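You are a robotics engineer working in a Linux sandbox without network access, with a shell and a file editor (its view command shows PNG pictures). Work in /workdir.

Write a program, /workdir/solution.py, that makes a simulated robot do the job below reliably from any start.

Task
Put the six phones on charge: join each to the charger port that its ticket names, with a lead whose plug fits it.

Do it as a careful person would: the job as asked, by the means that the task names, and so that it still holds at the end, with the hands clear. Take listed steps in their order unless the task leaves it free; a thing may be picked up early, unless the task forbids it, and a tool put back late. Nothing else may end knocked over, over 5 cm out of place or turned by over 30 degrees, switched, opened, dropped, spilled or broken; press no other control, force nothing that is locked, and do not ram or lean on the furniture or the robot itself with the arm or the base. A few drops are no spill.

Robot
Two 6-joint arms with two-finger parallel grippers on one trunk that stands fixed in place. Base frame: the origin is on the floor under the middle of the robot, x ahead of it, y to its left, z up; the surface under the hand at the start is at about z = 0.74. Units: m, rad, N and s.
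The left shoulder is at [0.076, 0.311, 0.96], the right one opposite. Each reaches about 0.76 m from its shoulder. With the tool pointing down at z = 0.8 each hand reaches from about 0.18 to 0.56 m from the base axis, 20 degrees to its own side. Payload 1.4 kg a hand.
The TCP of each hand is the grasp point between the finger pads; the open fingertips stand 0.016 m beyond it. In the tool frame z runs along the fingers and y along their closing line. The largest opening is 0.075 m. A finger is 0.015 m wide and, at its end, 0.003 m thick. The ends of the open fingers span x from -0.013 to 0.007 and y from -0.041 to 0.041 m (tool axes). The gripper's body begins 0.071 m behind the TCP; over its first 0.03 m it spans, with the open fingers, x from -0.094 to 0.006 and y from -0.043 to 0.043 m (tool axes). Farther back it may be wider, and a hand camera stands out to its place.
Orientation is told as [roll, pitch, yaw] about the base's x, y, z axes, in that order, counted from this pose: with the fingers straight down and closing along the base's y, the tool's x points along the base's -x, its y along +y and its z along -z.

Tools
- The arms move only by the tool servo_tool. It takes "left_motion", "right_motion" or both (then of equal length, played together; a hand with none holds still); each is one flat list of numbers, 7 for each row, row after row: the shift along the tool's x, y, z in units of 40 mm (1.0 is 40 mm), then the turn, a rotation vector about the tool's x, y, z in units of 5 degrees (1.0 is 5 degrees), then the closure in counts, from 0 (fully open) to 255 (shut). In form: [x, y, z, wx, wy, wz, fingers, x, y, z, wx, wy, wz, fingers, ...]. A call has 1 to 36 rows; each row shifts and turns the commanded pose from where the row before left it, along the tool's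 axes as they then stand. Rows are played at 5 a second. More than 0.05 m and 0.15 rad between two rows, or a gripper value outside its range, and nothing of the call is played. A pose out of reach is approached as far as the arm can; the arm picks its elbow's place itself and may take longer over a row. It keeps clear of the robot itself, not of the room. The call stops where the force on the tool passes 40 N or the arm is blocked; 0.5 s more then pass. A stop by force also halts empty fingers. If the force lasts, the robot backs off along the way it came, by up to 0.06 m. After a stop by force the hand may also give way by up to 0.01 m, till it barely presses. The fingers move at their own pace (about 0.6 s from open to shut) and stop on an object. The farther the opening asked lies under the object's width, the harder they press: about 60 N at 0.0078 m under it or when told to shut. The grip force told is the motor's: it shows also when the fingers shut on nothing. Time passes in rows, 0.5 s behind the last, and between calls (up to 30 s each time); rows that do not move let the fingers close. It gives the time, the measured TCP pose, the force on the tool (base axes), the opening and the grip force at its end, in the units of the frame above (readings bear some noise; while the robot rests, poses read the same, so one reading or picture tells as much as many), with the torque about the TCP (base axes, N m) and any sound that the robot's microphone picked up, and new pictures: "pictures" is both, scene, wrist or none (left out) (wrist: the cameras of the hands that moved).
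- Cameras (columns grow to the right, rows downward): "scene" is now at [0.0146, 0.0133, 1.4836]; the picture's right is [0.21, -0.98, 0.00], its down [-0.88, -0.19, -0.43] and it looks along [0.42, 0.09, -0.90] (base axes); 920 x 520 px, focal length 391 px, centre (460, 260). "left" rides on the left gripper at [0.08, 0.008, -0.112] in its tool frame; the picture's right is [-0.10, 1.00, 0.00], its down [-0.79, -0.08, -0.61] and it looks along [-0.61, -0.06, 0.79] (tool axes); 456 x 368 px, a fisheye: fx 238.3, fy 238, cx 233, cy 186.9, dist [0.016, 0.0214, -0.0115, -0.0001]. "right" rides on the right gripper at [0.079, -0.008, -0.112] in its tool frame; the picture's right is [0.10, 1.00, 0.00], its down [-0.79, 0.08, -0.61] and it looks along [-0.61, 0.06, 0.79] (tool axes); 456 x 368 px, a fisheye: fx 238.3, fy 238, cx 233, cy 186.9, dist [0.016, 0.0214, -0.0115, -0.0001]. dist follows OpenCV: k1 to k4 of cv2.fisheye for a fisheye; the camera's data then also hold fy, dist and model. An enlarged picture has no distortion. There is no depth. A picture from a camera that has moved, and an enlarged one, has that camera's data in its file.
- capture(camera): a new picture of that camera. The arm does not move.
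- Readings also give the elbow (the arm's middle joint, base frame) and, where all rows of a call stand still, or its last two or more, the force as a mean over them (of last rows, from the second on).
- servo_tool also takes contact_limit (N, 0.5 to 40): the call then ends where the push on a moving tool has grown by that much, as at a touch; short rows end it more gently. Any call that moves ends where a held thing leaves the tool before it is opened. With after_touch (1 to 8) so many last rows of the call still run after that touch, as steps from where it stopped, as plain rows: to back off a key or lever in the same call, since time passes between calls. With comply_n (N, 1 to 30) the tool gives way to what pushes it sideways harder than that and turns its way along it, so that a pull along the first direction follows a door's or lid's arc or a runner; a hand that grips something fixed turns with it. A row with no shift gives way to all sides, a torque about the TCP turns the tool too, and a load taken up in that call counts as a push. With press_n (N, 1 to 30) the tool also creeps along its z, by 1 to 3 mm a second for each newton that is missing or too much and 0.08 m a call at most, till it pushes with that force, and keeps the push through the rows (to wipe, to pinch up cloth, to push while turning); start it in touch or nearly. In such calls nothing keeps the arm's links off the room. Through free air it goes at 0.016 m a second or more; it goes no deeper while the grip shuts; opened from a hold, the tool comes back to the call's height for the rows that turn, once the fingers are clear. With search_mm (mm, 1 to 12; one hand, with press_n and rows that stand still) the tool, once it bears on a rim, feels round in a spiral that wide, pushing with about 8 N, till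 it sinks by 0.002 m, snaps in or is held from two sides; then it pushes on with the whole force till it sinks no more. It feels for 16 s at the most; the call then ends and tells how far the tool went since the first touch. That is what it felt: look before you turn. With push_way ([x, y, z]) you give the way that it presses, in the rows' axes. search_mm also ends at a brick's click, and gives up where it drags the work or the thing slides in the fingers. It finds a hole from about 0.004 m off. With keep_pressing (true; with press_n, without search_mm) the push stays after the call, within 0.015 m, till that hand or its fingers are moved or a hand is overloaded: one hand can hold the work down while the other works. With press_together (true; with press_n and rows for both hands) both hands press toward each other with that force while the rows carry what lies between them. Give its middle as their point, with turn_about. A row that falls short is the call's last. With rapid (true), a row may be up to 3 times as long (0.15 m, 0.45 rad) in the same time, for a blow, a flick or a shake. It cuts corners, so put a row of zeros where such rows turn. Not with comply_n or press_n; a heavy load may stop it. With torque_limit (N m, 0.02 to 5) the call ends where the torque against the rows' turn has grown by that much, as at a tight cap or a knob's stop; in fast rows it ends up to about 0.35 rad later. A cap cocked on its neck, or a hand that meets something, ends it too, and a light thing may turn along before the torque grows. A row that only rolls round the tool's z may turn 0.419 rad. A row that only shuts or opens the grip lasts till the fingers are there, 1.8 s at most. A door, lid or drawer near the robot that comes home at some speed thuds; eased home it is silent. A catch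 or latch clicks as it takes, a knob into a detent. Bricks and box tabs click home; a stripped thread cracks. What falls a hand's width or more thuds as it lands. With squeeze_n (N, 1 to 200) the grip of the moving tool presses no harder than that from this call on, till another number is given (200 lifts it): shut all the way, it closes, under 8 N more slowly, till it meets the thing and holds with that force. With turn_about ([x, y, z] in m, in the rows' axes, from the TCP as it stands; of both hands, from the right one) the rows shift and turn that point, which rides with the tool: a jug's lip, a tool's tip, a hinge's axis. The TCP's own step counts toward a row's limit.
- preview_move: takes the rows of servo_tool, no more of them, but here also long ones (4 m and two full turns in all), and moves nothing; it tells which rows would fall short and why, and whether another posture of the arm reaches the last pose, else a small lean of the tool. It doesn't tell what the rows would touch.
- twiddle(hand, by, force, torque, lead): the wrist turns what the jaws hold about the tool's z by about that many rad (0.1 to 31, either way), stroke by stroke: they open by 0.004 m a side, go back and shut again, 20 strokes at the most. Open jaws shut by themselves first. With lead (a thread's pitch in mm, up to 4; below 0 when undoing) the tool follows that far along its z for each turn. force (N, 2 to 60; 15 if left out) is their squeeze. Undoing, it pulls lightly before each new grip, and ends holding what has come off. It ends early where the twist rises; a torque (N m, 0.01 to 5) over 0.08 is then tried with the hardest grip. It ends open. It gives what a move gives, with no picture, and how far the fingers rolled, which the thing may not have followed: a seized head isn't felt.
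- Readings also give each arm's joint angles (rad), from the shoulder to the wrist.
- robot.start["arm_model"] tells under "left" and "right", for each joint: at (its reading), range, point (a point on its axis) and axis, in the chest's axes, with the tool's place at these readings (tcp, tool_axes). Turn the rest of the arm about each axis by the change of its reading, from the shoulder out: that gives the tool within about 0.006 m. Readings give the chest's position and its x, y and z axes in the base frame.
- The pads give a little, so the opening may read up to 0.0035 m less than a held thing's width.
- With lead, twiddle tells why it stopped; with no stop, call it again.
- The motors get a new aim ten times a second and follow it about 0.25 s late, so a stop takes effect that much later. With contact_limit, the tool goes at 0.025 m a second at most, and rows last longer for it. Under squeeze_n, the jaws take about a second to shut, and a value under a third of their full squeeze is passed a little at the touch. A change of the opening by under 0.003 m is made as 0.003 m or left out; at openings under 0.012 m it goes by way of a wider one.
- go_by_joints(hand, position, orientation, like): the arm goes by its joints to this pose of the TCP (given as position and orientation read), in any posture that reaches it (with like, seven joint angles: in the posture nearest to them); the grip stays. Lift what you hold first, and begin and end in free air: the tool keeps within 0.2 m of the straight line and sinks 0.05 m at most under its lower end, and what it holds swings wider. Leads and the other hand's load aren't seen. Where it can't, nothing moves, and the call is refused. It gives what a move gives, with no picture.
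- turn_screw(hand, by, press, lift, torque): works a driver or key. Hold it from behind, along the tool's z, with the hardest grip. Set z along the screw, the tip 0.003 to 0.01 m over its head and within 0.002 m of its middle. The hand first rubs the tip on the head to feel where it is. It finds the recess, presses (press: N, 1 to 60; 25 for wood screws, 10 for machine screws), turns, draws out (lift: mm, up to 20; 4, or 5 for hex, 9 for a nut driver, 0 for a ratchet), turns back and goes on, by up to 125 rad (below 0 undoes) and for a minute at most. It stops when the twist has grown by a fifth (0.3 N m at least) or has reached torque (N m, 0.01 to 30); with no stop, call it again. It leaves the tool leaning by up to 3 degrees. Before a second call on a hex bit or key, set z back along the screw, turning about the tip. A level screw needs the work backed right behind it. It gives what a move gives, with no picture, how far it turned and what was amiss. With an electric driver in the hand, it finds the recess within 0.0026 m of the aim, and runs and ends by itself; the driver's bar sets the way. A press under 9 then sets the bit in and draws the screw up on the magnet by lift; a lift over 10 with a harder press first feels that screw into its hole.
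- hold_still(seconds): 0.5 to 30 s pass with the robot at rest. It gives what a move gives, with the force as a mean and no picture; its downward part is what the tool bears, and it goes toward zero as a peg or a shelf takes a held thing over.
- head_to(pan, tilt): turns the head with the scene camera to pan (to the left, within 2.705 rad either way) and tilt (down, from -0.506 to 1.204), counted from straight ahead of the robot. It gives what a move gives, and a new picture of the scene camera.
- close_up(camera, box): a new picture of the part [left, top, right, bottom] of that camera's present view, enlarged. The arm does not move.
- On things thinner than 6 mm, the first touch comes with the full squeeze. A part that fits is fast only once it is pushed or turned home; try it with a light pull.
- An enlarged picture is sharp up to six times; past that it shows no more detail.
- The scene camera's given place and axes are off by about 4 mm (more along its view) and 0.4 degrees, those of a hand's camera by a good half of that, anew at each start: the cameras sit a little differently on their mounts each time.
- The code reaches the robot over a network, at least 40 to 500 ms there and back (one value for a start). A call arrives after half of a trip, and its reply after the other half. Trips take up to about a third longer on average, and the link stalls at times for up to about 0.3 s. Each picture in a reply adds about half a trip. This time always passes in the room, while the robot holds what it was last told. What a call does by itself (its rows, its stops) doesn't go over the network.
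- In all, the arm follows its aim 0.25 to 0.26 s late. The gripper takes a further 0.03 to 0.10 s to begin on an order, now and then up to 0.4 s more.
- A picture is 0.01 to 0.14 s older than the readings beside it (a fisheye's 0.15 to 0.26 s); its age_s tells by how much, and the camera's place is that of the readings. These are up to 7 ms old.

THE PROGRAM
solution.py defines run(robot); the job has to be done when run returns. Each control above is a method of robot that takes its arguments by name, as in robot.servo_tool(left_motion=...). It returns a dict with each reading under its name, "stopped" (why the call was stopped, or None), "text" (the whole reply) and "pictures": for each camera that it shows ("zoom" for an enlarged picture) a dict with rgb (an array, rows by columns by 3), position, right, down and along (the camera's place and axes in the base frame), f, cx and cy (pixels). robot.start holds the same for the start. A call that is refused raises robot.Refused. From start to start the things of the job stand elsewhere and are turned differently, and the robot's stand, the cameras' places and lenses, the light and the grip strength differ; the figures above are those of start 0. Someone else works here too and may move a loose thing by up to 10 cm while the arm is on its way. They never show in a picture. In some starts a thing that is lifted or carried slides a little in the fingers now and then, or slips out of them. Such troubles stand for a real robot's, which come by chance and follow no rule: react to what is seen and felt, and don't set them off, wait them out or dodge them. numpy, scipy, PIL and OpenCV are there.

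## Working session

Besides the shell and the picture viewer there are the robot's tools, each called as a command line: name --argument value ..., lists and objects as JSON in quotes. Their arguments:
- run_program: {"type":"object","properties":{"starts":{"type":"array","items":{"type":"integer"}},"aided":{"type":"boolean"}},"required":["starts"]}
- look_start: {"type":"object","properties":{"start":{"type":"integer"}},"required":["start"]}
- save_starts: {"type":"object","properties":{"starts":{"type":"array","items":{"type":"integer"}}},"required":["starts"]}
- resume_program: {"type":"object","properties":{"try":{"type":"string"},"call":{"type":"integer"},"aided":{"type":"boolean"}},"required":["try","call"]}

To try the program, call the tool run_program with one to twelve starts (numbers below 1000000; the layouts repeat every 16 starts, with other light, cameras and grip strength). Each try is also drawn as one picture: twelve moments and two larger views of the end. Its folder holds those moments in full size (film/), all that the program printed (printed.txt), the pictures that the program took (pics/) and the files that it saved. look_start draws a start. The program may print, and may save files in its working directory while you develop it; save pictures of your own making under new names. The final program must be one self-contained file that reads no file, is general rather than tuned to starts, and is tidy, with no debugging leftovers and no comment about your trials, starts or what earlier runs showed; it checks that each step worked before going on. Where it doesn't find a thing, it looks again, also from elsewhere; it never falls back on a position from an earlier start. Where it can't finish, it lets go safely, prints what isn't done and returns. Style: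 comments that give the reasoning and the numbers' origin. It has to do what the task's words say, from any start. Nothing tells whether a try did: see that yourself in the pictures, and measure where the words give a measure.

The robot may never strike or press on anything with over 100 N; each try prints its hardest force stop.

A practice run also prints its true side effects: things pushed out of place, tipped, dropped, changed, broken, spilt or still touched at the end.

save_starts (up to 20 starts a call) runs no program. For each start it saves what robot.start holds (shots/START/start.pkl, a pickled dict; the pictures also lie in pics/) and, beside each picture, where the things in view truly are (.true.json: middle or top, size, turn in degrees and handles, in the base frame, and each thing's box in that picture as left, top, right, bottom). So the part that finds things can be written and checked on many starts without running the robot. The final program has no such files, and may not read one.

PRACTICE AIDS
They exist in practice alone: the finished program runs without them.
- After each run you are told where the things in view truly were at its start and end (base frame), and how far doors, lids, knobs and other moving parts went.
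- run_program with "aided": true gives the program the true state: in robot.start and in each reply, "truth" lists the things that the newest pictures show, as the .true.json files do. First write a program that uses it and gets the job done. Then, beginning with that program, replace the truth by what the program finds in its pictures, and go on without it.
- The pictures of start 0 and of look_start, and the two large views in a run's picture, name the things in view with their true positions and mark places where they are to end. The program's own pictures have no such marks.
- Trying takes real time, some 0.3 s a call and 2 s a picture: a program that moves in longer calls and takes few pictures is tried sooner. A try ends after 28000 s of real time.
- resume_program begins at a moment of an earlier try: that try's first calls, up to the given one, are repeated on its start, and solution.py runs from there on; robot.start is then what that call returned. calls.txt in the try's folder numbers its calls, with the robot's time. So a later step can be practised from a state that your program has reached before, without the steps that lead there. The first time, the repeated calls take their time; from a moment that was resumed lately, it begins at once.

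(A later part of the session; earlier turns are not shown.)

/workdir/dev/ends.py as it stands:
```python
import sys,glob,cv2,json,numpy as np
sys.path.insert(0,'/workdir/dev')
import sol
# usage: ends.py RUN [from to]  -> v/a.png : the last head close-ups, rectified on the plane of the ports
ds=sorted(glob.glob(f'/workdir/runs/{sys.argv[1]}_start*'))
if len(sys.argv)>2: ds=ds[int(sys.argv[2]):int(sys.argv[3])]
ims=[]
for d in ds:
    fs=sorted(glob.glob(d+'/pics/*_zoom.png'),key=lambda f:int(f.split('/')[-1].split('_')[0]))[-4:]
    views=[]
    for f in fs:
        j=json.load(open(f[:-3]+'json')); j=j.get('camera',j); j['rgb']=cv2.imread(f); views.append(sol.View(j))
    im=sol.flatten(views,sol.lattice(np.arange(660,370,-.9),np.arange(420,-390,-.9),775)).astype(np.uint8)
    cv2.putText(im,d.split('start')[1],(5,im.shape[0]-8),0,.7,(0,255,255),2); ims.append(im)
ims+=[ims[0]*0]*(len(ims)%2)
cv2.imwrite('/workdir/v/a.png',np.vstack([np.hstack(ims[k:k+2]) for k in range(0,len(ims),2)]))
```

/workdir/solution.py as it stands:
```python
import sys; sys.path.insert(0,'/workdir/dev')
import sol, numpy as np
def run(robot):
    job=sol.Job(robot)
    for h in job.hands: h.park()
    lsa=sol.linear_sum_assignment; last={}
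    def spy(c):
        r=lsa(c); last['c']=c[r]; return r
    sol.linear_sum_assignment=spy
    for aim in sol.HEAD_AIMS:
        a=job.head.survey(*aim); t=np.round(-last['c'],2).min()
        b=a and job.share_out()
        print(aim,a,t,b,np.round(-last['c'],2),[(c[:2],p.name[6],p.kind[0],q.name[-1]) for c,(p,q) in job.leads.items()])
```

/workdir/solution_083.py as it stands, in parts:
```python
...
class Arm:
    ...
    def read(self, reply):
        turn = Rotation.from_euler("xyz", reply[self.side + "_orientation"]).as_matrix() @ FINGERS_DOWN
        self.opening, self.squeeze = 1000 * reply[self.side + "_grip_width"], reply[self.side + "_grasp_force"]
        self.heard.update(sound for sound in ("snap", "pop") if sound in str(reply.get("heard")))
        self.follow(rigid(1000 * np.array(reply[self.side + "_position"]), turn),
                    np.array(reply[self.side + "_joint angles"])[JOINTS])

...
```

run_program --starts '[1,9,14]' --aided false

```text
start 1: the program ran to its end; ended at 58 s after 47 calls; force stops 0; side effects: none; picture: runs/084_start1/film.png
truly, at the start (base frame, m): white lead middle [0.309, 0.044, 0.742]; white wide plug middle [0.45, 0.021, 0.744], turned -108.0 degrees; white small plug middle [0.438, -0.019, 0.744], turned -108.0 degrees; black lead middle [0.308, 0.218, 0.742]; black wide plug middle [0.422, 0.305, 0.745], turned -64.0 degrees; black pin plug middle [0.446, 0.27, 0.744], turned -62.0 degrees; yellow lead middle [0.32, -0.236, 0.743]; yellow wide plug middle [0.461, -0.241, 0.744], turned -98.0 degrees; yellow small plug middle [0.458, -0.283, 0.744], turned -100.0 degrees; teal lead middle [0.297, 0.246, 0.743]; teal wide plug middle [0.438, 0.21, 0.745], turned -115.0 degrees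; teal small plug middle [0.417, 0.169, 0.744], turned -111.0 degrees; pink lead middle [0.365, 0.107, 0.743]; pink wide plug middle [0.494, 0.176, 0.744], turned -94.0 degrees; pink small plug middle [0.492, 0.134, 0.744], turned -94.0 degrees; brown lead middle [0.295, -0.193, 0.742]
truly, at the end (base frame, m): white lead middle [0.309, 0.044, 0.742]; white wide plug middle [0.45, 0.021, 0.744], turned -108.0 degrees; white small plug middle [0.438, -0.019, 0.744], turned -108.0 degrees; black lead middle [0.308, 0.218, 0.742]; black wide plug middle [0.422, 0.305, 0.745], turned -64.0 degrees; black pin plug middle [0.446, 0.27, 0.744], turned -62.0 degrees; yellow lead middle [0.32, -0.236, 0.743]; yellow wide plug middle [0.461, -0.241, 0.744], turned -98.0 degrees; yellow small plug middle [0.458, -0.283, 0.744], turned -100.0 degrees; teal lead middle [0.297, 0.246, 0.743]; teal wide plug middle [0.438, 0.21, 0.745], turned -115.0 degrees; teal small plug middle [0.417, 0.169, 0.744], turned -111.0 degrees; pink lead middle [0.365, 0.107, 0.743]; pink wide plug middle [0.494, 0.176, 0.744], turned -94.0 degrees; pink small plug middle [0.492, 0.134, 0.744], turned -94.0 degrees; brown lead middle [0.295, -0.193, 0.742]
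, -0.06], 'pin': [0.98, 0.8, 0.78, 0.22, 0.06]}
{'black': 'phone 2 from the left', 'white': 'phone 4 from the left', 'teal': 'phone 1 from the left', 'pink': 'phone 3 from the left', 'brown': 'phone 6 from the left', 'yellow': 'phone 5 from the left'}
(0.25, 0.95) True 0.99 True [1.46 1.48 1.49 1.49 1.49 1.49] [('bl', '2', 'p', '4'), ('wh', '4', 's', '1'), ('te', '1', 's', '2'), ('pi', '3', 's', '6'), ('br', '6', 'p', '3'), ('ye', '5', 's', '5')]
black {'wide': [1.46, 0.77, 0.35, 0.04, 0.02, -0.12, -0.26], 'small': [1.04, 0.85, 0.51, 0.48, 0.29, 0.21, 0.18, 0.18, -0.03], 'pin': [1.47, 0.78, 0.48, 0.38, 0.38, 0.34, 0.34, 0.26, 0.2, 0.19]}
white {'wide': [1.48, 0.8], 'small': [1.49, 0.88], 'pin': [0.92, 0.88, 0.15]}
teal {'wide': [1.48, 0.79], 'small': [1.49, 0.78, 0.26], 'pin': [0.84, 0.78, 0.26, 0.07, -0.01]}
pink {'wide': [1.5, 0.81], 'small': [1.5, 0.96], 'pin': [1.0, 0.82, 0.25, 0.21, 0.05]}
brown {'wide': [1.48, 0.73, 0.46], 'small': [0.91, 0.82], 'pin': [1.5, 0.81, 0.06]}
yellow {'wide': [1.5, 0.87], 'small': [1.49, 0.8, 0.06], 'pin': [0.87, 0.83, 0.79, 0.29, 0.12]}
{'black': 'phone 2 from the left', 'white': 'phone 4 from the left', 'teal': 'phone 1 from the left', 'pink': 'phone 3 from the left', 'brown': 'phone 6 from the left', 'yellow': 'phone 5 from the left'}
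(-0.25, 0.95) True 0.99 True [1.46 1.48 1.48 1.49 1.49 1.48] [('bl', '2', 'p', '4'), ('wh', '4', 's', '1'), ('te', '1', 's', '2'), ('pi', '3', 's', '6'), ('br', '6', 'p', '3'), ('ye', '5', 's', '5')]
black {'wide': [1.46, 0.76, 0.39, -0.06, -0.1], 'small': [1.04, 0.85, 0.48, 0.3, 0.22, 0.17, 0.06], 'pin': [1.47, 0.8, 0.46, 0.39, 0.33, 0.29, 0.25]}
white {'wide': [1.48, 0.8], 'small': [1.48, 0.98], 'pin': [0.95, 0.87, 0.07]}
teal {'wide': [1.48, 0.79], 'small': [1.49, 0.88, 0.25], 'pin': [0.85, 0.76, 0.13, -0.02]}
pink {'wide': [1.5, 0.81, 0.13], 'small': [1.5, 0.91, 0.57], 'pin': [1.03, 0.81, 0.28, 0.25, 0.23, 0.0]}
brown {'wide': [1.48, 0.74, 0.48], 'small': [0.94, 0.81], 'pin': [1.49, 0.82, 0.05]}
yellow {'wide': [1.5, 0.86], 'small': [1.49, 0.79, -0.05], 'pin': [0.88, 0.79, 0.79, 0.17, 0.11]}
{'black': 'phone 2 from the left', 'white': 'phone 4 from the left', 'teal': 'phone 1 from the left', 'pink': 'phone 3 from the left', 'brown': 'phone 6 from the left', 'yellow': 'phone 5 from the left'}
(0.0, 1.1) True 0.99 True [1.46 1.48 1.49 1.49 1.49 1.49] [('bl', '2', 'p', '4'), ('wh', '4', 's', '1'), ('te', '1', 's', '2'), ('pi', '3', 's', '6'), ('br', '6', 'p', '3'), ('ye', '5', 's', '5')]

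start 9: the program ran to its end; ended at 51 s after 47 calls; force stops 0; side effects: none; picture: runs/084_start9/film.png
truly, at the start (base frame, m): white lead middle [0.313, -0.098, 0.743]; white wide plug middle [0.433, -0.012, 0.744], turned -61.0 degrees; white small plug middle [0.448, -0.06, 0.744], turned -63.0 degrees; black lead middle [0.365, 0.314, 0.742]; black wide plug middle [0.492, 0.289, 0.744], turned -89.0 degrees; black pin plug middle [0.498, 0.247, 0.744], turned -89.0 degrees; yellow lead middle [0.369, -0.37, 0.742]; yellow wide plug middle [0.486, -0.287, 0.744], turned -63.0 degrees; yellow small plug middle [0.505, -0.325, 0.744], turned -63.0 degrees; teal lead middle [0.301, 0.261, 0.742]; teal wide plug middle [0.443, 0.248, 0.744], turned -104.0 degrees; teal small plug middle [0.434, 0.207, 0.744], turned -104.0 degrees; pink lead middle [0.345, 0.031, 0.742]; pink wide plug middle [0.454, 0.122, 0.744], turned -59.0 degrees; pink small plug middle [0.478, 0.087, 0.744], turned -59.0 degrees; brown lead middle [0.339, -0.085, 0.743]
truly, at the end (base frame, m): white lead middle [0.313, -0.098, 0.743]; white wide plug middle [0.433, -0.012, 0.744], turned -61.0 degrees; white small plug middle [0.448, -0.06, 0.744], turned -63.0 degrees; black lead middle [0.365, 0.314, 0.742]; black wide plug middle [0.492, 0.289, 0.744], turned -89.0 degrees; black pin plug middle [0.498, 0.247, 0.744], turned -89.0 degrees; yellow lead middle [0.369, -0.37, 0.742]; yellow wide plug middle [0.486, -0.287, 0.744], turned -63.0 degrees; yellow small plug middle [0.505, -0.325, 0.744], turned -63.0 degrees; teal lead middle [0.301, 0.261, 0.742]; teal wide plug middle [0.443, 0.248, 0.744], turned -104.0 degrees; teal small plug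 middle [0.434, 0.207, 0.744], turned -104.0 degrees; pink lead middle [0.345, 0.031, 0.742]; pink wide plug middle [0.454, 0.122, 0.744], turned -59.0 degrees; pink small plug middle [0.478, 0.087, 0.744], turned -59.0 degrees; brown lead middle [0.339, -0.085, 0.743]
t', 'white': 'phone 4 from the left', 'teal': 'phone 1 from the left', 'pink': 'phone 3 from the left', 'brown': 'phone 6 from the left', 'yellow': 'phone 5 from the left'}
(0.25, 0.95) True 0.98 True [1.47 1.46 1.49 1.49 1.49 1.47] [('bl', '2', 'p', '4'), ('wh', '4', 's', '1'), ('te', '1', 's', '2'), ('pi', '3', 's', '6'), ('br', '6', 'p', '3'), ('ye', '5', 's', '5')]
black {'wide': [1.48, 0.79, 0.5, 0.21, 0.13, 0.12, 0.04, 0.02, 0.02], 'small': [1.32, 0.87, 0.69, 0.62, 0.55, 0.27, 0.18, 0.16, -0.02], 'pin': [1.48, 0.81, 0.77, 0.7, 0.58, 0.43, 0.41, 0.38, 0.29, 0.25]}
white {'wide': [1.47, 0.83], 'small': [1.46, 0.95], 'pin': [0.94, 0.82, 0.13, 0.13, 0.12]}
teal {'wide': [1.49, 0.88], 'small': [1.49, 0.87, 0.46], 'pin': [0.85, 0.82, 0.77, 0.14, 0.07]}
pink {'wide': [1.49, 0.9], 'small': [1.5, 0.8], 'pin': [0.86, 0.83, 0.8, 0.27, 0.06, 0.03]}
brown {'wide': [1.5, 0.43, 0.31], 'small': [1.04, 0.72], 'pin': [1.49, 0.84, 0.05]}
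yellow {'wide': [1.49, 1.24], 'small': [1.48, 0.84, 0.4, 0.17], 'pin': [0.82, 0.76, 0.28, 0.25, 0.12]}
{'black': 'phone 2 from the left', 'white': 'phone 4 from the left', 'teal': 'phone 1 from the left', 'pink': 'phone 3 from the left', 'brown': 'phone 6 from the left', 'yellow': 'phone 5 from the left'}
(-0.25, 0.95) True 0.99 True [1.47 1.46 1.49 1.49 1.49 1.48] [('bl', '2', 'p', '4'), ('wh', '4', 's', '1'), ('te', '1', 's', '2'), ('pi', '3', 's', '6'), ('br', '6', 'p', '3'), ('ye', '5', 's', '5')]
black {'wide': [1.48, 0.7, 0.5, 0.47, 0.26, 0.1, 0.01], 'small': [1.34, 0.7, 0.61, 0.61, 0.49, 0.2, 0.18, 0.16], 'pin': [1.48, 0.8, 0.77, 0.77, 0.73, 0.59, 0.38, 0.2, 0.2]}
white {'wide': [1.47, 0.8], 'small': [1.47, 0.98], 'pin': [1.0, 0.79, 0.09]}
teal {'wide': [1.49, 0.9], 'small': [1.49, 0.88, 0.45], 'pin': [0.88, 0.82, 0.76, 0.03, 0.02]}
pink {'wide': [1.49, 0.79], 'small': [1.5, 0.81, 0.47, 0.43], 'pin': [0.85, 0.84, 0.78, 0.52, 0.49, 0.03, 0.03]}
brown {'wide': [1.5, 0.43, 0.32], 'small': [1.03, 0.73], 'pin': [1.49, 0.83, 0.04]}
yellow {'wide': [1.48, 1.23], 'small': [1.48, 0.84, 0.17, -0.06], 'pin': [0.92, 0.81, 0.76, 0.23, 0.23, 0.09]}
{'black': 'phone 2 from the left', 'white': 'phone 4 from the left', 'teal': 'phone 1 from the left', 'pink': 'phone 3 from the left', 'brown': 'phone 6 from the left', 'yellow': 'phone 5 from the left'}
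(0.0, 1.1) True 0.99 True [1.47 1.46 1.49 1.49 1.49 1.47] [('bl', '2', 'p', '4'), ('wh', '4', 's', '1'), ('te', '1', 's', '2'), ('pi', '3', 's', '6'), ('br', '6', 'p', '3'), ('ye', '5', 's', '5')]

start 14: the program ran to its end; ended at 48 s after 47 calls; force stops 0; side effects: none; picture: runs/084_start14/film.png
truly, at the start (base frame, m): white lead middle [0.277, -0.007, 0.742]; white wide plug middle [0.417, 0.018, 0.744], turned -88.0 degrees; white small plug middle [0.42, -0.024, 0.744], turned -88.0 degrees; black lead middle [0.276, 0.271, 0.743]; black wide plug middle [0.409, 0.336, 0.744], turned -76.0 degrees; black pin plug middle [0.415, 0.294, 0.744], turned -70.0 degrees; yellow lead middle [0.328, -0.378, 0.742]; yellow wide plug middle [0.428, -0.276, 0.744], turned -53.0 degrees; yellow small plug middle [0.454, -0.309, 0.744], turned -53.0 degrees; teal lead middle [0.31, 0.264, 0.743]; teal wide plug middle [0.435, 0.197, 0.744], turned -123.0 degrees; teal small plug middle [0.411, 0.162, 0.744], turned -128.0 degrees; pink lead middle [0.361, 0.067, 0.742]; pink wide plug middle [0.5, 0.038, 0.744], turned -110.0 degrees; pink small plug middle [0.486, -0.002, 0.744], turned -110.0 degrees; brown lead middle [0.312, -0.179, 0.742]
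truly, at the end (base frame, m): white lead middle [0.277, -0.007, 0.742]; white wide plug middle [0.417, 0.018, 0.744], turned -88.0 degrees; white small plug middle [0.42, -0.024, 0.744], turned -88.0 degrees; black lead middle [0.276, 0.271, 0.743]; black wide plug middle [0.409, 0.336, 0.744], turned -76.0 degrees; black pin plug middle [0.415, 0.294, 0.744], turned -70.0 degrees; yellow lead middle [0.328, -0.378, 0.742]; yellow wide plug middle [0.428, -0.276, 0.744], turned -53.0 degrees; yellow small plug middle [0.454, -0.309, 0.744], turned -53.0 degrees; teal lead middle [0.31, 0.264, 0.743]; teal wide plug middle [0.435, 0.197, 0.744], turned -123.0 degrees; teal small plug middle [0.411, 0.162, 0.744], turned -128.0 degrees; pink lead middle [0.361, 0.067, 0.742]; pink wide plug middle [0.5, 0.038, 0.744], turned -110.0 degrees; pink small plug middle [0.486, -0.002, 0.744], turned -110.0 degrees; brown lead middle [0.312, -0.179, 0.742]
phone 4 from the left', 'teal': 'phone 1 from the left', 'pink': 'phone 3 from the left', 'brown': 'phone 6 from the left', 'yellow': 'phone 5 from the left'}
(0.25, 0.95) True 0.99 True [1.45 1.49 1.48 1.49 1.49 1.48] [('bl', '2', 'p', '4'), ('wh', '4', 's', '1'), ('te', '1', 's', '2'), ('pi', '3', 's', '6'), ('br', '6', 'p', '3'), ('ye', '5', 's', '5')]
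black {'wide': [1.46, 0.68, 0.56, 0.47, 0.41, 0.27, 0.17, 0.13, 0.05, -0.13], 'small': [1.14, 0.77, 0.7, 0.6, 0.43, 0.29, 0.27, 0.19, 0.07, -0.02], 'pin': [1.47, 0.85, 0.67, 0.52, 0.45, 0.36, 0.36, 0.2, 0.12, 0.1]}
white {'wide': [1.48, 0.85], 'small': [1.48, 0.9], 'pin': [1.1, 0.84, 0.36, 0.3, 0.1]}
teal {'wide': [1.49, 1.21], 'small': [1.48, 0.87, 0.26, 0.18], 'pin': [0.94, 0.83, 0.78, 0.26, 0.13, -0.0]}
pink {'wide': [1.49, 0.88], 'small': [1.5, 0.89, 0.23], 'pin': [0.83, 0.77, 0.15, -0.02]}
brown {'wide': [1.49, 0.72], 'small': [1.02, 0.81], 'pin': [1.5, 0.77, -0.02]}
yellow {'wide': [1.49, 1.26], 'small': [1.48, 0.85, 0.2, 0.11], 'pin': [0.91, 0.82, 0.3, 0.24, 0.19]}
{'black': 'phone 2 from the left', 'white': 'phone 4 from the left', 'teal': 'phone 1 from the left', 'pink': 'phone 3 from the left', 'brown': 'phone 6 from the left', 'yellow': 'phone 5 from the left'}
(-0.25, 0.95) True 0.99 True [1.46 1.48 1.48 1.49 1.49 1.47] [('bl', '2', 'p', '4'), ('wh', '4', 's', '1'), ('te', '1', 's', '2'), ('pi', '3', 's', '6'), ('br', '6', 'p', '3'), ('ye', '5', 's', '5')]
black {'wide': [1.46, 0.71, 0.52, 0.44, 0.42, 0.38, 0.16, 0.14, 0.14, 0.01], 'small': [1.16, 0.65, 0.64, 0.62, 0.61, 0.38, 0.26, 0.24, 0.22, 0.12], 'pin': [1.47, 0.77, 0.66, 0.42, 0.33, 0.33, 0.26, 0.23, 0.2, 0.17]}
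white {'wide': [1.48, 0.74], 'small': [1.49, 1.1], 'pin': [1.08, 0.88, 0.05]}
teal {'wide': [1.49, 0.84], 'small': [1.49, 0.87, 0.37, 0.18], 'pin': [0.94, 0.78, 0.27, 0.02, -0.01]}
pink {'wide': [1.5, 0.79], 'small': [1.5, 0.9, 0.02], 'pin': [0.82, 0.77, 0.15, -0.04]}
brown {'wide': [1.49, 0.73], 'small': [0.95, 0.89], 'pin': [1.5, 0.83, 0.02]}
yellow {'wide': [1.49, 1.26], 'small': [1.49, 0.85, -0.02], 'pin': [0.89, 0.81, 0.31, 0.22]}
{'black': 'phone 2 from the left', 'white': 'phone 4 from the left', 'teal': 'phone 1 from the left', 'pink': 'phone 3 from the left', 'brown': 'phone 6 from the left', 'yellow': 'phone 5 from the left'}
(0.0, 1.1) True 0.99 True [1.46 1.49 1.49 1.49 1.49 1.49] [('bl', '2', 'p', '4'), ('wh', '4', 's', '1'), ('te', '1', 's', '2'), ('pi', '3', 's', '6'), ('br', '6', 'p', '3'), ('ye', '5', 's', '5')]
```

```bash
cd /workdir && cat runs/084_start*/printed.txt | grep -E '^\(' | cut -c1-60; python3 dev/final.py solution.py && awk 'length>120' solution.py; diff solution_083.py solution.py | grep -c '^[<>]'; grep -n 'print(' solution.py; python3 -c "import ast;ast.parse(open('solution.py').read())"
```

```text
(0.0, 0.95) True 0.97 True [1.47 1.48 1.48 1.49 1.49 1.48] [
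(0.0, 0.85) True 0.99 True [1.46 1.48 1.49 1.49 1.49 1.48] [
(0.25, 0.95) True 0.99 True [1.46 1.48 1.49 1.49 1.49 1.49] 
(-0.25, 0.95) True 0.99 True [1.46 1.48 1.48 1.49 1.49 1.48]
(0.0, 1.1) True 0.99 True [1.46 1.48 1.49 1.49 1.49 1.49] [(
(0.0, 0.95) True 0.98 True [1.46 1.48 1.49 1.49 1.49 1.47] [
(0.0, 0.85) True 0.99 True [1.45 1.49 1.49 1.49 1.49 1.49] [
(0.25, 0.95) True 0.99 True [1.45 1.49 1.48 1.49 1.49 1.48] 
(-0.25, 0.95) True 0.99 True [1.46 1.48 1.48 1.49 1.49 1.47]
(0.0, 1.1) True 0.99 True [1.46 1.49 1.49 1.49 1.49 1.49] [(
(0.0, 0.95) True 0.99 True [1.47 1.47 1.49 1.49 1.5  1.47] [
(0.0, 0.85) True 0.98 True [1.47 1.46 1.49 1.49 1.48 1.47] [
(0.25, 0.95) True 0.98 True [1.47 1.46 1.49 1.49 1.49 1.47] 
(-0.25, 0.95) True 0.99 True [1.47 1.46 1.49 1.49 1.49 1.48]
(0.0, 1.1) True 0.99 True [1.47 1.46 1.49 1.49 1.49 1.47] [(
2009 lines
33
2004:        print("Not done:", setback)
2008:            print(f"Not done: {phone.name} is not joined to {port.name} ({'; '.join(reasons)}).")
```

run_program --starts '[590,591,592,593,594,595,596,597,598,599,600,601]' --aided false

```text
start 590: the program ran to its end; ended at 804 s after 576 calls; force stops 0; side effects: none; picture: runs/085_start590/film.png
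truly, at the start (base frame, m): white lead middle [0.277, -0.007, 0.742]; white wide plug middle [0.417, 0.018, 0.744], turned -88.0 degrees; white small plug middle [0.42, -0.024, 0.744], turned -88.0 degrees; black lead middle [0.276, 0.271, 0.743]; black wide plug middle [0.409, 0.336, 0.744], turned -76.0 degrees; black pin plug middle [0.415, 0.294, 0.744], turned -70.0 degrees; yellow lead middle [0.328, -0.378, 0.742]; yellow wide plug middle [0.428, -0.276, 0.744], turned -53.0 degrees; yellow small plug middle [0.454, -0.309, 0.744], turned -53.0 degrees; teal lead middle [0.31, 0.264, 0.743]; teal wide plug middle [0.435, 0.197, 0.744], turned -123.0 degrees; teal small plug middle [0.411, 0.162, 0.744], turned -128.0 degrees; pink lead middle [0.361, 0.067, 0.742]; pink wide plug middle [0.5, 0.038, 0.744], turned -110.0 degrees; pink small plug middle [0.486, -0.002, 0.744], turned -110.0 degrees; brown lead middle [0.312, -0.179, 0.742]
truly, at the end (base frame, m): white lead middle [0.405, -0.022, 0.751]; white wide plug middle [0.531, 0.105, 0.772], turned -90.0 degrees; white small plug middle [0.531, -0.146, 0.772], turned -90.0 degrees; black lead middle [0.458, 0.136, 0.766]; black wide plug middle [0.53, 0.003, 0.772], turned -91.0 degrees; black pin plug middle [0.535, 0.272, 0.772], turned -91.0 degrees; yellow lead middle [0.399, -0.13, 0.753]; yellow wide plug middle [0.53, -0.031, 0.772], turned -90.0 degrees; yellow small plug middle [0.531, -0.234, 0.772], turned -90.0 degrees; teal lead middle [0.465, 0.193, 0.765]; teal wide plug middle [0.531, 0.071, 0.772], turned -90.0 degrees; teal small plug middle [0.531, 0.359, 0.772], turned -88.0 degrees; pink lead middle [0.422, 0.064, 0.751]; pink wide plug middle [0.53, -0.065, 0.772],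 turned -91.0 degrees; pink small plug middle [0.531, 0.185, 0.772], turned -90.0 degrees; brown lead middle [0.43, -0.142, 0.753]

start 591: the program ran to its end; ended at 790 s after 504 calls; force stops 0; side effects: none; picture: runs/085_start591/film.png
truly, at the start (base frame, m): white lead middle [0.301, 0.007, 0.743]; white wide plug middle [0.446, 0.004, 0.744], turned -97.0 degrees; white small plug middle [0.435, -0.032, 0.744], turned -90.0 degrees; black lead middle [0.355, 0.33, 0.742]; black wide plug middle [0.498, 0.341, 0.744], turned -94.0 degrees; black pin plug middle [0.499, 0.298, 0.744], turned -94.0 degrees; yellow lead middle [0.295, -0.348, 0.742]; yellow wide plug middle [0.401, -0.251, 0.744], turned -56.0 degrees; yellow small plug middle [0.425, -0.286, 0.744], turned -56.0 degrees; teal lead middle [0.313, 0.243, 0.742]; teal wide plug middle [0.456, 0.228, 0.744], turned -104.0 degrees; teal small plug middle [0.446, 0.187, 0.744], turned -105.0 degrees; pink lead middle [0.312, 0.041, 0.742]; pink wide plug middle [0.445, 0.104, 0.744], turned -67.0 degrees; pink small plug middle [0.45, 0.06, 0.744], turned -69.0 degrees; brown lead middle [0.308, -0.181, 0.742]
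truly, at the end (base frame, m): white lead middle [0.407, -0.006, 0.75]; white wide plug middle [0.531, 0.105, 0.772], turned -90.0 degrees; white small plug middle [0.531, -0.146, 0.772], turned -91.0 degrees; black lead middle [0.429, 0.135, 0.753]; black wide plug middle [0.531, 0.003, 0.772], turned -90.0 degrees; black pin plug middle [0.535, 0.272, 0.772], turned -90.0 degrees; yellow lead middle [0.399, -0.13, 0.753]; yellow wide plug middle [0.531, -0.031, 0.772], turned -90.0 degrees; yellow small plug middle [0.531, -0.235, 0.772], turned -90.0 degrees; teal lead middle [0.43, 0.216, 0.755]; teal wide plug middle [0.531, 0.071, 0.772], turned -90.0 degrees; teal small plug middle [0.532, 0.36, 0.772], turned -90.0 degrees; pink lead middle [0.426, 0.061, 0.754]; pink wide plug middle [0.53, -0.065, 0.772], turned -90.0 degrees; pink small plug middle [0.531, 0.186, 0.772], turned -90.0 degrees; brown lead middle [0.43, -0.142, 0.753]

start 592: the program ran to its end; ended at 743 s after 537 calls; force stops 0; side effects: none; picture: runs/085_start592/film.png
truly, at the start (base frame, m): white lead middle [0.346, -0.005, 0.742]; white wide plug middle [0.488, -0.022, 0.744], turned -105.0 degrees; white small plug middle [0.478, -0.062, 0.744], turned -105.0 degrees; black lead middle [0.37, 0.342, 0.742]; black wide plug middle [0.514, 0.342, 0.744], turned -98.0 degrees; black pin plug middle [0.511, 0.3, 0.744], turned -98.0 degrees; yellow lead middle [0.37, -0.192, 0.742]; yellow wide plug middle [0.514, -0.171, 0.744], turned -112.0 degrees; yellow small plug middle [0.499, -0.21, 0.744], turned -112.0 degrees; teal lead middle [0.333, 0.289, 0.743]; teal wide plug middle [0.468, 0.248, 0.744], turned -110.0 degrees; teal small plug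 middle [0.455, 0.208, 0.744], turned -117.0 degrees; pink lead middle [0.301, 0.136, 0.742]; pink wide plug middle [0.433, 0.081, 0.744], turned -121.0 degrees; pink small plug middle [0.412, 0.044, 0.744], turned -121.0 degrees; brown lead middle [0.275, -0.083, 0.742]
truly, at the end (base frame, m): white lead middle [0.409, -0.015, 0.751]; white wide plug middle [0.53, 0.105, 0.772], turned -90.0 degrees; white small plug middle [0.531, -0.146, 0.772], turned -90.0 degrees; black lead middle [0.44, 0.149, 0.759]; black wide plug middle [0.53, 0.003, 0.772], turned -91.0 degrees; black pin plug middle [0.535, 0.272, 0.772], turned -90.0 degrees; yellow lead middle [0.402, -0.152, 0.752]; yellow wide plug middle [0.531, -0.031, 0.772], turned -90.0 degrees; yellow small plug middle [0.531, -0.234, 0.772], turned -90.0 degrees; teal lead middle [0.434, 0.206, 0.757]; teal wide plug middle [0.531, 0.071, 0.772], turned -90.0 degrees; teal small plug middle [0.531, 0.36, 0.771], turned -90.0 degrees; pink lead middle [0.423, 0.058, 0.754]; pink wide plug middle [0.53, -0.065, 0.772], turned -90.0 degrees; pink small plug middle [0.532, 0.186, 0.772], turned -90.0 degrees; brown lead middle [0.43, -0.142, 0.754]

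start 593: the program ran to its end; ended at 1240 s after 697 calls; force stops 0; side effects: none; picture: runs/085_start593/film.png
truly, at the start (base frame, m): white lead middle [0.309, 0.044, 0.742]; white wide plug middle [0.45, 0.021, 0.744], turned -108.0 degrees; white small plug middle [0.438, -0.019, 0.744], turned -108.0 degrees; black lead middle [0.308, 0.218, 0.742]; black wide plug middle [0.422, 0.305, 0.745], turned -64.0 degrees; black pin plug middle [0.446, 0.27, 0.744], turned -62.0 degrees; yellow lead middle [0.32, -0.236, 0.743]; yellow wide plug middle [0.461, -0.241, 0.744], turned -98.0 degrees; yellow small plug middle [0.458, -0.283, 0.744], turned -100.0 degrees; teal lead middle [0.297, 0.246, 0.743]; teal wide plug middle [0.438, 0.21, 0.745], turned -115.0 degrees; teal small plug middle [0.417, 0.169, 0.744], turned -111.0 degrees; pink lead middle [0.365, 0.107, 0.743]; pink wide plug middle [0.494, 0.176, 0.744], turned -94.0 degrees; pink small plug middle [0.492, 0.134, 0.744], turned -94.0 degrees; brown lead middle [0.295, -0.193, 0.742]
truly, at the end (base frame, m): white lead middle [0.406, -0.024, 0.751]; white wide plug middle [0.531, 0.105, 0.772], turned -90.0 degrees; white small plug middle [0.531, -0.146, 0.772], turned -90.0 degrees; black lead middle [0.427, 0.135, 0.756]; black wide plug middle [0.53, 0.003, 0.772], turned -90.0 degrees; black pin plug middle [0.535, 0.272, 0.772], turned -90.0 degrees; yellow lead middle [0.403, -0.136, 0.752]; yellow wide plug middle [0.53, -0.031, 0.772], turned -90.0 degrees; yellow small plug middle [0.531, -0.234, 0.772], turned -90.0 degrees; teal lead middle [0.416, 0.217, 0.759]; teal wide plug middle [0.531, 0.071, 0.772], turned -90.0 degrees; teal small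 plug middle [0.531, 0.36, 0.771], turned -90.0 degrees; pink lead middle [0.429, 0.057, 0.752]; pink wide plug middle [0.53, -0.065, 0.772], turned -91.0 degrees; pink small plug middle [0.532, 0.186, 0.772], turned -90.0 degrees; brown lead middle [0.429, -0.14, 0.757]

start 594: the program ran to its end; ended at 709 s after 502 calls; force stops 0; side effects: none; picture: runs/085_start594/film.png
truly, at the start (base frame, m): white lead middle [0.325, 0.043, 0.743]; white wide plug middle [0.465, 0.013, 0.744], turned -112.0 degrees; white small plug middle [0.451, -0.027, 0.744], turned -111.0 degrees; black lead middle [0.337, 0.402, 0.742]; black wide plug middle [0.468, 0.344, 0.744], turned -122.0 degrees; black pin plug middle [0.449, 0.306, 0.744], turned -122.0 degrees; yellow lead middle [0.273, -0.22, 0.742]; yellow wide plug middle [0.413, -0.247, 0.744], turned -110.0 degrees; yellow small plug middle [0.4, -0.287, 0.744], turned -110.0 degrees; teal lead middle [0.313, 0.187, 0.742]; teal wide plug middle [0.45, 0.231, 0.744], turned -81.0 degrees; teal small plug middle [0.457, 0.189, 0.744], turned -81.0 degrees; pink lead middle [0.311, 0.113, 0.743]; pink wide plug middle [0.456, 0.128, 0.744], turned -91.0 degrees; pink small plug middle [0.45, 0.088, 0.744], turned -92.0 degrees; brown lead middle [0.337, -0.193, 0.742]
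truly, at the end (base frame, m): white lead middle [0.411, -0.022, 0.75]; white wide plug middle [0.531, 0.105, 0.772], turned -90.0 degrees; white small plug middle [0.531, -0.146, 0.772], turned -90.0 degrees; black lead middle [0.427, 0.139, 0.753]; black wide plug middle [0.53, 0.003, 0.771], turned -90.0 degrees; black pin plug middle [0.535, 0.272, 0.772], turned -90.0 degrees; yellow lead middle [0.399, -0.13, 0.752]; yellow wide plug middle [0.531, -0.031, 0.772], turned -90.0 degrees; yellow small plug middle [0.531, -0.234, 0.771], turned -90.0 degrees; teal lead middle [0.433, 0.213, 0.752]; teal wide plug middle [0.53, 0.071, 0.772], turned -90.0 degrees; teal small plug middle [0.531, 0.36, 0.772], turned -90.0 degrees; pink lead middle [0.434, 0.053, 0.753]; pink wide plug middle [0.53, -0.065, 0.772], turned -90.0 degrees; pink small plug middle [0.531, 0.185, 0.772], turned -88.0 degrees; brown lead middle [0.432, -0.137, 0.754]

start 595: the program ran to its end; ended at 764 s after 526 calls; force stops 0; side effects: none; picture: runs/085_start595/film.png
truly, at the start (base frame, m): white lead middle [0.354, 0.02, 0.744]; white wide plug middle [0.498, -0.008, 0.744], turned -109.0 degrees; white small plug middle [0.477, -0.046, 0.744], turned -106.0 degrees; black lead middle [0.358, 0.369, 0.742]; black wide plug middle [0.498, 0.394, 0.744], turned -88.0 degrees; black pin plug middle [0.504, 0.352, 0.744], turned -88.0 degrees; yellow lead middle [0.301, -0.305, 0.742]; yellow wide plug middle [0.407, -0.209, 0.744], turned -56.0 degrees; yellow small plug middle [0.431, -0.244, 0.744], turned -56.0 degrees; teal lead middle [0.331, 0.234, 0.742]; teal wide plug middle [0.469, 0.198, 0.744], turned -113.0 degrees; teal small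 plug middle [0.453, 0.159, 0.744], turned -113.0 degrees; pink lead middle [0.296, 0.034, 0.743]; pink wide plug middle [0.428, 0.087, 0.744], turned -77.0 degrees; pink small plug middle [0.44, 0.049, 0.744], turned -76.0 degrees; brown lead middle [0.261, -0.032, 0.742]
truly, at the end (base frame, m): white lead middle [0.412, -0.033, 0.751]; white wide plug middle [0.531, 0.105, 0.772], turned -90.0 degrees; white small plug middle [0.531, -0.146, 0.772], turned -90.0 degrees; black lead middle [0.428, 0.14, 0.752]; black wide plug middle [0.53, 0.003, 0.772], turned -91.0 degrees; black pin plug middle [0.535, 0.272, 0.772], turned -90.0 degrees; yellow lead middle [0.399, -0.134, 0.752]; yellow wide plug middle [0.531, -0.031, 0.772], turned -90.0 degrees; yellow small plug middle [0.531, -0.234, 0.772], turned -90.0 degrees; teal lead middle [0.434, 0.215, 0.752]; teal wide plug middle [0.531, 0.071, 0.772], turned -90.0 degrees; teal small plug middle [0.532, 0.36, 0.772], turned -90.0 degrees; pink lead middle [0.439, 0.047, 0.753]; pink wide plug middle [0.53, -0.065, 0.772], turned -90.0 degrees; pink small plug middle [0.531, 0.186, 0.772], turned -90.0 degrees; brown lead middle [0.441, -0.117, 0.758]

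start 596: the program ran to its end; ended at 805 s after 516 calls; force stops 0; side effects: none; picture: runs/085_start596/film.png
truly, at the start (base frame, m): white lead middle [0.309, -0.064, 0.742]; white wide plug middle [0.451, -0.047, 0.744], turned -92.0 degrees; white small plug middle [0.45, -0.089, 0.744], turned -92.0 degrees; black lead middle [0.337, 0.281, 0.742]; black wide plug middle [0.479, 0.293, 0.744], turned -94.0 degrees; black pin plug middle [0.481, 0.25, 0.744], turned -94.0 degrees; yellow lead middle [0.315, -0.32, 0.742]; yellow wide plug middle [0.453, -0.284, 0.744], turned -84.0 degrees; yellow small plug middle [0.458, -0.326, 0.744], turned -84.0 degrees; teal lead middle [0.362, 0.137, 0.742]; teal wide plug middle [0.483, 0.213, 0.744], turned -66.0 degrees; teal small plug middle [0.501, 0.175, 0.744], turned -66.0 degrees; pink lead middle [0.294, 0.036, 0.742]; pink wide plug middle [0.434, 0.066, 0.744], turned -87.0 degrees; pink small plug middle [0.437, 0.024, 0.744], turned -87.0 degrees; brown lead middle [0.372, -0.169, 0.742]
truly, at the end (base frame, m): white lead middle [0.406, -0.019, 0.751]; white wide plug middle [0.531, 0.105, 0.772], turned -90.0 degrees; white small plug middle [0.531, -0.146, 0.772], turned -90.0 degrees; black lead middle [0.435, 0.141, 0.754]; black wide plug middle [0.53, 0.003, 0.772], turned -91.0 degrees; black pin plug middle [0.535, 0.271, 0.772], turned -89.0 degrees; yellow lead middle [0.399, -0.131, 0.752]; yellow wide plug middle [0.53, -0.031, 0.772], turned -90.0 degrees; yellow small plug middle [0.531, -0.234, 0.772], turned -90.0 degrees; teal lead middle [0.438, 0.207, 0.756]; teal wide plug middle [0.531, 0.071, 0.772], turned -90.0 degrees; teal small plug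 middle [0.531, 0.359, 0.772], turned -89.0 degrees; pink lead middle [0.424, 0.061, 0.752]; pink wide plug middle [0.53, -0.065, 0.772], turned -90.0 degrees; pink small plug middle [0.532, 0.185, 0.772], turned -90.0 degrees; brown lead middle [0.43, -0.142, 0.753]

start 597: the program ran to its end; ended at 765 s after 509 calls; force stops 0; side effects: none; picture: runs/085_start597/film.png
truly, at the start (base frame, m): white lead middle [0.296, 0.008, 0.742]; white wide plug middle [0.438, 0.022, 0.744], turned -93.0 degrees; white small plug middle [0.437, -0.02, 0.744], turned -93.0 degrees; black lead middle [0.298, 0.276, 0.742]; black wide plug middle [0.416, 0.358, 0.744], turned -65.0 degrees; black pin plug middle [0.438, 0.322, 0.744], turned -63.0 degrees; yellow lead middle [0.318, -0.215, 0.743]; yellow wide plug middle [0.454, -0.248, 0.744], turned -109.0 degrees; yellow small plug middle [0.445, -0.29, 0.744], turned -114.0 degrees; teal lead middle [0.377, 0.253, 0.743]; teal wide plug middle [0.517, 0.234, 0.744], turned -103.0 degrees; teal small plug middle [0.509, 0.193, 0.744], turned -108.0 degrees; pink lead middle [0.333, 0.159, 0.742]; pink wide plug middle [0.474, 0.131, 0.744], turned -110.0 degrees; pink small plug middle [0.46, 0.091, 0.744], turned -110.0 degrees; brown lead middle [0.278, -0.153, 0.742]
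truly, at the end (base frame, m): white lead middle [0.406, -0.019, 0.75]; white wide plug middle [0.531, 0.105, 0.772], turned -90.0 degrees; white small plug middle [0.531, -0.146, 0.772], turned -90.0 degrees; black lead middle [0.428, 0.145, 0.756]; black wide plug middle [0.53, 0.003, 0.772], turned -90.0 degrees; black pin plug middle [0.535, 0.272, 0.772], turned -90.0 degrees; yellow lead middle [0.4, -0.131, 0.751]; yellow wide plug middle [0.531, -0.031, 0.772], turned -90.0 degrees; yellow small plug middle [0.532, -0.234, 0.772], turned -90.0 degrees; teal lead middle [0.454, 0.21, 0.753]; teal wide plug middle [0.531, 0.071, 0.772], turned -90.0 degrees; teal small plug middle [0.531, 0.359, 0.772], turned -89.0 degrees; pink lead middle [0.423, 0.061, 0.754]; pink wide plug middle [0.531, -0.065, 0.772], turned -90.0 degrees; pink small plug middle [0.531, 0.186, 0.772], turned -89.0 degrees; brown lead middle [0.429, -0.138, 0.755]

start 598: the program ran to its end; ended at 877 s after 527 calls; force stops 0; side effects: none; picture: runs/085_start598/film.png
truly, at the start (base frame, m): white lead middle [0.354, -0.001, 0.743]; white wide plug middle [0.491, -0.037, 0.744], turned -112.0 degrees; white small plug middle [0.478, -0.077, 0.744], turned -113.0 degrees; black lead middle [0.359, 0.327, 0.742]; black wide plug middle [0.495, 0.371, 0.744], turned -80.0 degrees; black pin plug middle [0.507, 0.33, 0.744], turned -80.0 degrees; yellow lead middle [0.278, -0.307, 0.742]; yellow wide plug middle [0.396, -0.226, 0.744], turned -64.0 degrees; yellow small plug middle [0.415, -0.263, 0.744], turned -64.0 degrees; teal lead middle [0.362, 0.175, 0.742]; teal wide plug middle [0.488, 0.185, 0.744], turned -66.0 degrees; teal small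 plug middle [0.506, 0.147, 0.744], turned -67.0 degrees; pink lead middle [0.332, 0.044, 0.743]; pink wide plug middle [0.45, 0.126, 0.744], turned -66.0 degrees; pink small plug middle [0.468, 0.088, 0.744], turned -64.0 degrees; brown lead middle [0.324, -0.142, 0.742]
truly, at the end (base frame, m): white lead middle [0.445, -0.005, 0.753]; white wide plug middle [0.531, 0.105, 0.772], turned -90.0 degrees; white small plug middle [0.531, -0.146, 0.772], turned -90.0 degrees; black lead middle [0.416, 0.15, 0.759]; black wide plug middle [0.53, 0.003, 0.772], turned -91.0 degrees; black pin plug middle [0.535, 0.272, 0.772], turned -90.0 degrees; yellow lead middle [0.399, -0.13, 0.752]; yellow wide plug middle [0.53, -0.031, 0.772], turned -90.0 degrees; yellow small plug middle [0.531, -0.234, 0.771], turned -90.0 degrees; teal lead middle [0.442, 0.219, 0.756]; teal wide plug middle [0.531, 0.071, 0.772], turned -90.0 degrees; teal small plug middle [0.532, 0.36, 0.772], turned -89.0 degrees; pink lead middle [0.455, 0.049, 0.759]; pink wide plug middle [0.531, -0.065, 0.772], turned -90.0 degrees; pink small plug middle [0.531, 0.187, 0.772], turned -92.0 degrees; brown lead middle [0.429, -0.146, 0.751]

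start 599: the program ran to its end; ended at 910 s after 491 calls; force stops 0; side effects: none; picture: runs/085_start599/film.png
truly, at the start (base frame, m): white lead middle [0.324, 0.064, 0.744]; white wide plug middle [0.455, 0.006, 0.744], turned -122.0 degrees; white small plug middle [0.433, -0.029, 0.744], turned -123.0 degrees; black lead middle [0.297, 0.249, 0.742]; black wide plug middle [0.414, 0.332, 0.744], turned -63.0 degrees; black pin plug middle [0.437, 0.297, 0.744], turned -63.0 degrees; yellow lead middle [0.317, -0.173, 0.743]; yellow wide plug middle [0.458, -0.207, 0.744], turned -112.0 degrees; yellow small plug middle [0.437, -0.247, 0.744], turned -108.0 degrees; teal lead middle [0.367, 0.109, 0.743]; teal wide plug middle [0.487, 0.187, 0.744], turned -67.0 degrees; teal small plug middle [0.505, 0.15, 0.744], turned -67.0 degrees; pink lead middle [0.311, 0.1, 0.745]; pink wide plug middle [0.447, 0.146, 0.744], turned -79.0 degrees; pink small plug middle [0.454, 0.104, 0.744], turned -78.0 degrees; brown lead middle [0.304, -0.196, 0.743]
truly, at the end (base frame, m): white lead middle [0.445, -0.009, 0.754]; white wide plug middle [0.531, 0.105, 0.772], turned -90.0 degrees; white small plug middle [0.531, -0.145, 0.772], turned -90.0 degrees; black lead middle [0.426, 0.138, 0.757]; black wide plug middle [0.53, 0.003, 0.772], turned -91.0 degrees; black pin plug middle [0.535, 0.272, 0.772], turned -90.0 degrees; yellow lead middle [0.399, -0.134, 0.752]; yellow wide plug middle [0.531, -0.031, 0.772], turned -90.0 degrees; yellow small plug middle [0.531, -0.234, 0.772], turned -90.0 degrees; teal lead middle [0.459, 0.17, 0.757]; teal wide plug middle [0.531, 0.071, 0.772], turned -90.0 degrees; teal small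 plug middle [0.531, 0.359, 0.772], turned -88.0 degrees; pink lead middle [0.435, 0.058, 0.753]; pink wide plug middle [0.53, -0.065, 0.772], turned -91.0 degrees; pink small plug middle [0.531, 0.186, 0.771], turned -90.0 degrees; brown lead middle [0.43, -0.141, 0.756]

start 600: the program ran to its end; ended at 821 s after 506 calls; force stops 0; side effects: none; picture: runs/085_start600/film.png
truly, at the start (base frame, m): white lead middle [0.333, -0.013, 0.742]; white wide plug middle [0.473, 0.021, 0.744], turned -86.0 degrees; white small plug middle [0.476, -0.021, 0.744], turned -86.0 degrees; black lead middle [0.343, 0.351, 0.742]; black wide plug middle [0.483, 0.379, 0.744], turned -87.0 degrees; black pin plug middle [0.49, 0.337, 0.744], turned -87.0 degrees; yellow lead middle [0.378, -0.304, 0.742]; yellow wide plug middle [0.505, -0.237, 0.744], turned -71.0 degrees; yellow small plug middle [0.519, -0.277, 0.744], turned -71.0 degrees; teal lead middle [0.326, 0.212, 0.742]; teal wide plug middle [0.462, 0.256, 0.744], turned -81.0 degrees; teal small plug middle [0.47, 0.214, 0.744], turned -81.0 degrees; pink lead middle [0.332, 0.063, 0.742]; pink wide plug middle [0.463, 0.12, 0.744], turned -73.0 degrees; pink small plug middle [0.474, 0.079, 0.744], turned -71.0 degrees; brown lead middle [0.29, -0.102, 0.742]
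truly, at the end (base frame, m): white lead middle [0.406, -0.022, 0.75]; white wide plug middle [0.53, 0.105, 0.772], turned -90.0 degrees; white small plug middle [0.531, -0.146, 0.772], turned -90.0 degrees; black lead middle [0.413, 0.153, 0.758]; black wide plug middle [0.53, 0.003, 0.772], turned -91.0 degrees; black pin plug middle [0.535, 0.272, 0.772], turned -90.0 degrees; yellow lead middle [0.399, -0.134, 0.752]; yellow wide plug middle [0.531, -0.031, 0.772], turned -90.0 degrees; yellow small plug middle [0.531, -0.234, 0.771], turned -90.0 degrees; teal lead middle [0.434, 0.212, 0.756]; teal wide plug middle [0.531, 0.071, 0.772], turned -90.0 degrees; teal small plug middle [0.531, 0.36, 0.771], turned -90.0 degrees; pink lead middle [0.422, 0.061, 0.754]; pink wide plug middle [0.53, -0.065, 0.772], turned -91.0 degrees; pink small plug middle [0.532, 0.186, 0.772], turned -90.0 degrees; brown lead middle [0.43, -0.142, 0.754]

start 601: the program ran to its end; ended at 927 s after 675 calls; force stops 1, the hardest at 40 N; side effects: none; picture: runs/085_start601/film.png
truly, at the start (base frame, m): white lead middle [0.313, -0.098, 0.743]; white wide plug middle [0.433, -0.012, 0.744], turned -61.0 degrees; white small plug middle [0.448, -0.06, 0.744], turned -63.0 degrees; black lead middle [0.365, 0.314, 0.742]; black wide plug middle [0.492, 0.289, 0.744], turned -89.0 degrees; black pin plug middle [0.498, 0.247, 0.744], turned -89.0 degrees; yellow lead middle [0.369, -0.37, 0.742]; yellow wide plug middle [0.486, -0.287, 0.744], turned -63.0 degrees; yellow small plug middle [0.505, -0.325, 0.744], turned -63.0 degrees; teal lead middle [0.301, 0.261, 0.742]; teal wide plug middle [0.443, 0.248, 0.744], turned -104.0 degrees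; teal small plug middle [0.434, 0.207, 0.744], turned -104.0 degrees; pink lead middle [0.345, 0.031, 0.742]; pink wide plug middle [0.454, 0.122, 0.744], turned -59.0 degrees; pink small plug middle [0.478, 0.087, 0.744], turned -59.0 degrees; brown lead middle [0.339, -0.085, 0.743]
truly, at the end (base frame, m): white lead middle [0.417, -0.042, 0.751]; white wide plug middle [0.531, 0.105, 0.772], turned -90.0 degrees; white small plug middle [0.531, -0.146, 0.772], turned -90.0 degrees; black lead middle [0.443, 0.142, 0.754]; black wide plug middle [0.53, 0.003, 0.772], turned -91.0 degrees; black pin plug middle [0.535, 0.271, 0.772], turned -89.0 degrees; yellow lead middle [0.423, -0.14, 0.755]; yellow wide plug middle [0.53, -0.031, 0.772], turned -90.0 degrees; yellow small plug middle [0.531, -0.234, 0.772], turned -91.0 degrees; teal lead middle [0.434, 0.213, 0.752]; teal wide plug middle [0.53, 0.071, 0.771], turned -90.0 degrees; teal small plug middle [0.531, 0.36, 0.771], turned -90.0 degrees; pink lead middle [0.423, 0.061, 0.752]; pink wide plug middle [0.531, -0.065, 0.772], turned -90.0 degrees; pink small plug middle [0.531, 0.186, 0.772], turned -90.0 degrees; brown lead middle [0.433, -0.129, 0.753]
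```

```bash
cd /workdir && cp solution.py solution_085.py && cp -r src src_085 && wc -c runs/085_start*/printed.txt | tail -1; python3 dev/ends.py 085; head -c 600 runs/085_start601/calls.txt; echo; grep -n -i -E 'stop|force' runs/085_start601/calls.txt | cut -c1-260 | head
```

```text
0 total
1 1.6 s go_by_joints
2 3.1 s go_by_joints
3 4.3 s head_to
4 5.8 s close_up
5 5.9 s close_up
6 6.0 s close_up
7 6.1 s close_up
8 6.5 s close_up
9 6.5 s close_up
10 6.6 s close_up
11 6.7 s close_up
12 16.1 s servo_tool
13 18.6 s servo_tool
14 18.7 s close_up
15 22.0 s servo_tool
16 22.0 s close_up
17 22.2 s close_up
18 25.8 s servo_tool
19 25.9 s close_up
20 28.9 s servo_tool
21 29.0 s close_up
22 33.2 s servo_tool
23 33.3 s close_up
24 33.4 s close_up
25 34.4 s servo_tool
26 35.5 s servo_tool
27 37.2 s go_by_joints
28 41.0 s servo_tool
29 43.6 s servo_tool
30 43.6 s close_up
31 46.7 s servo_too
```

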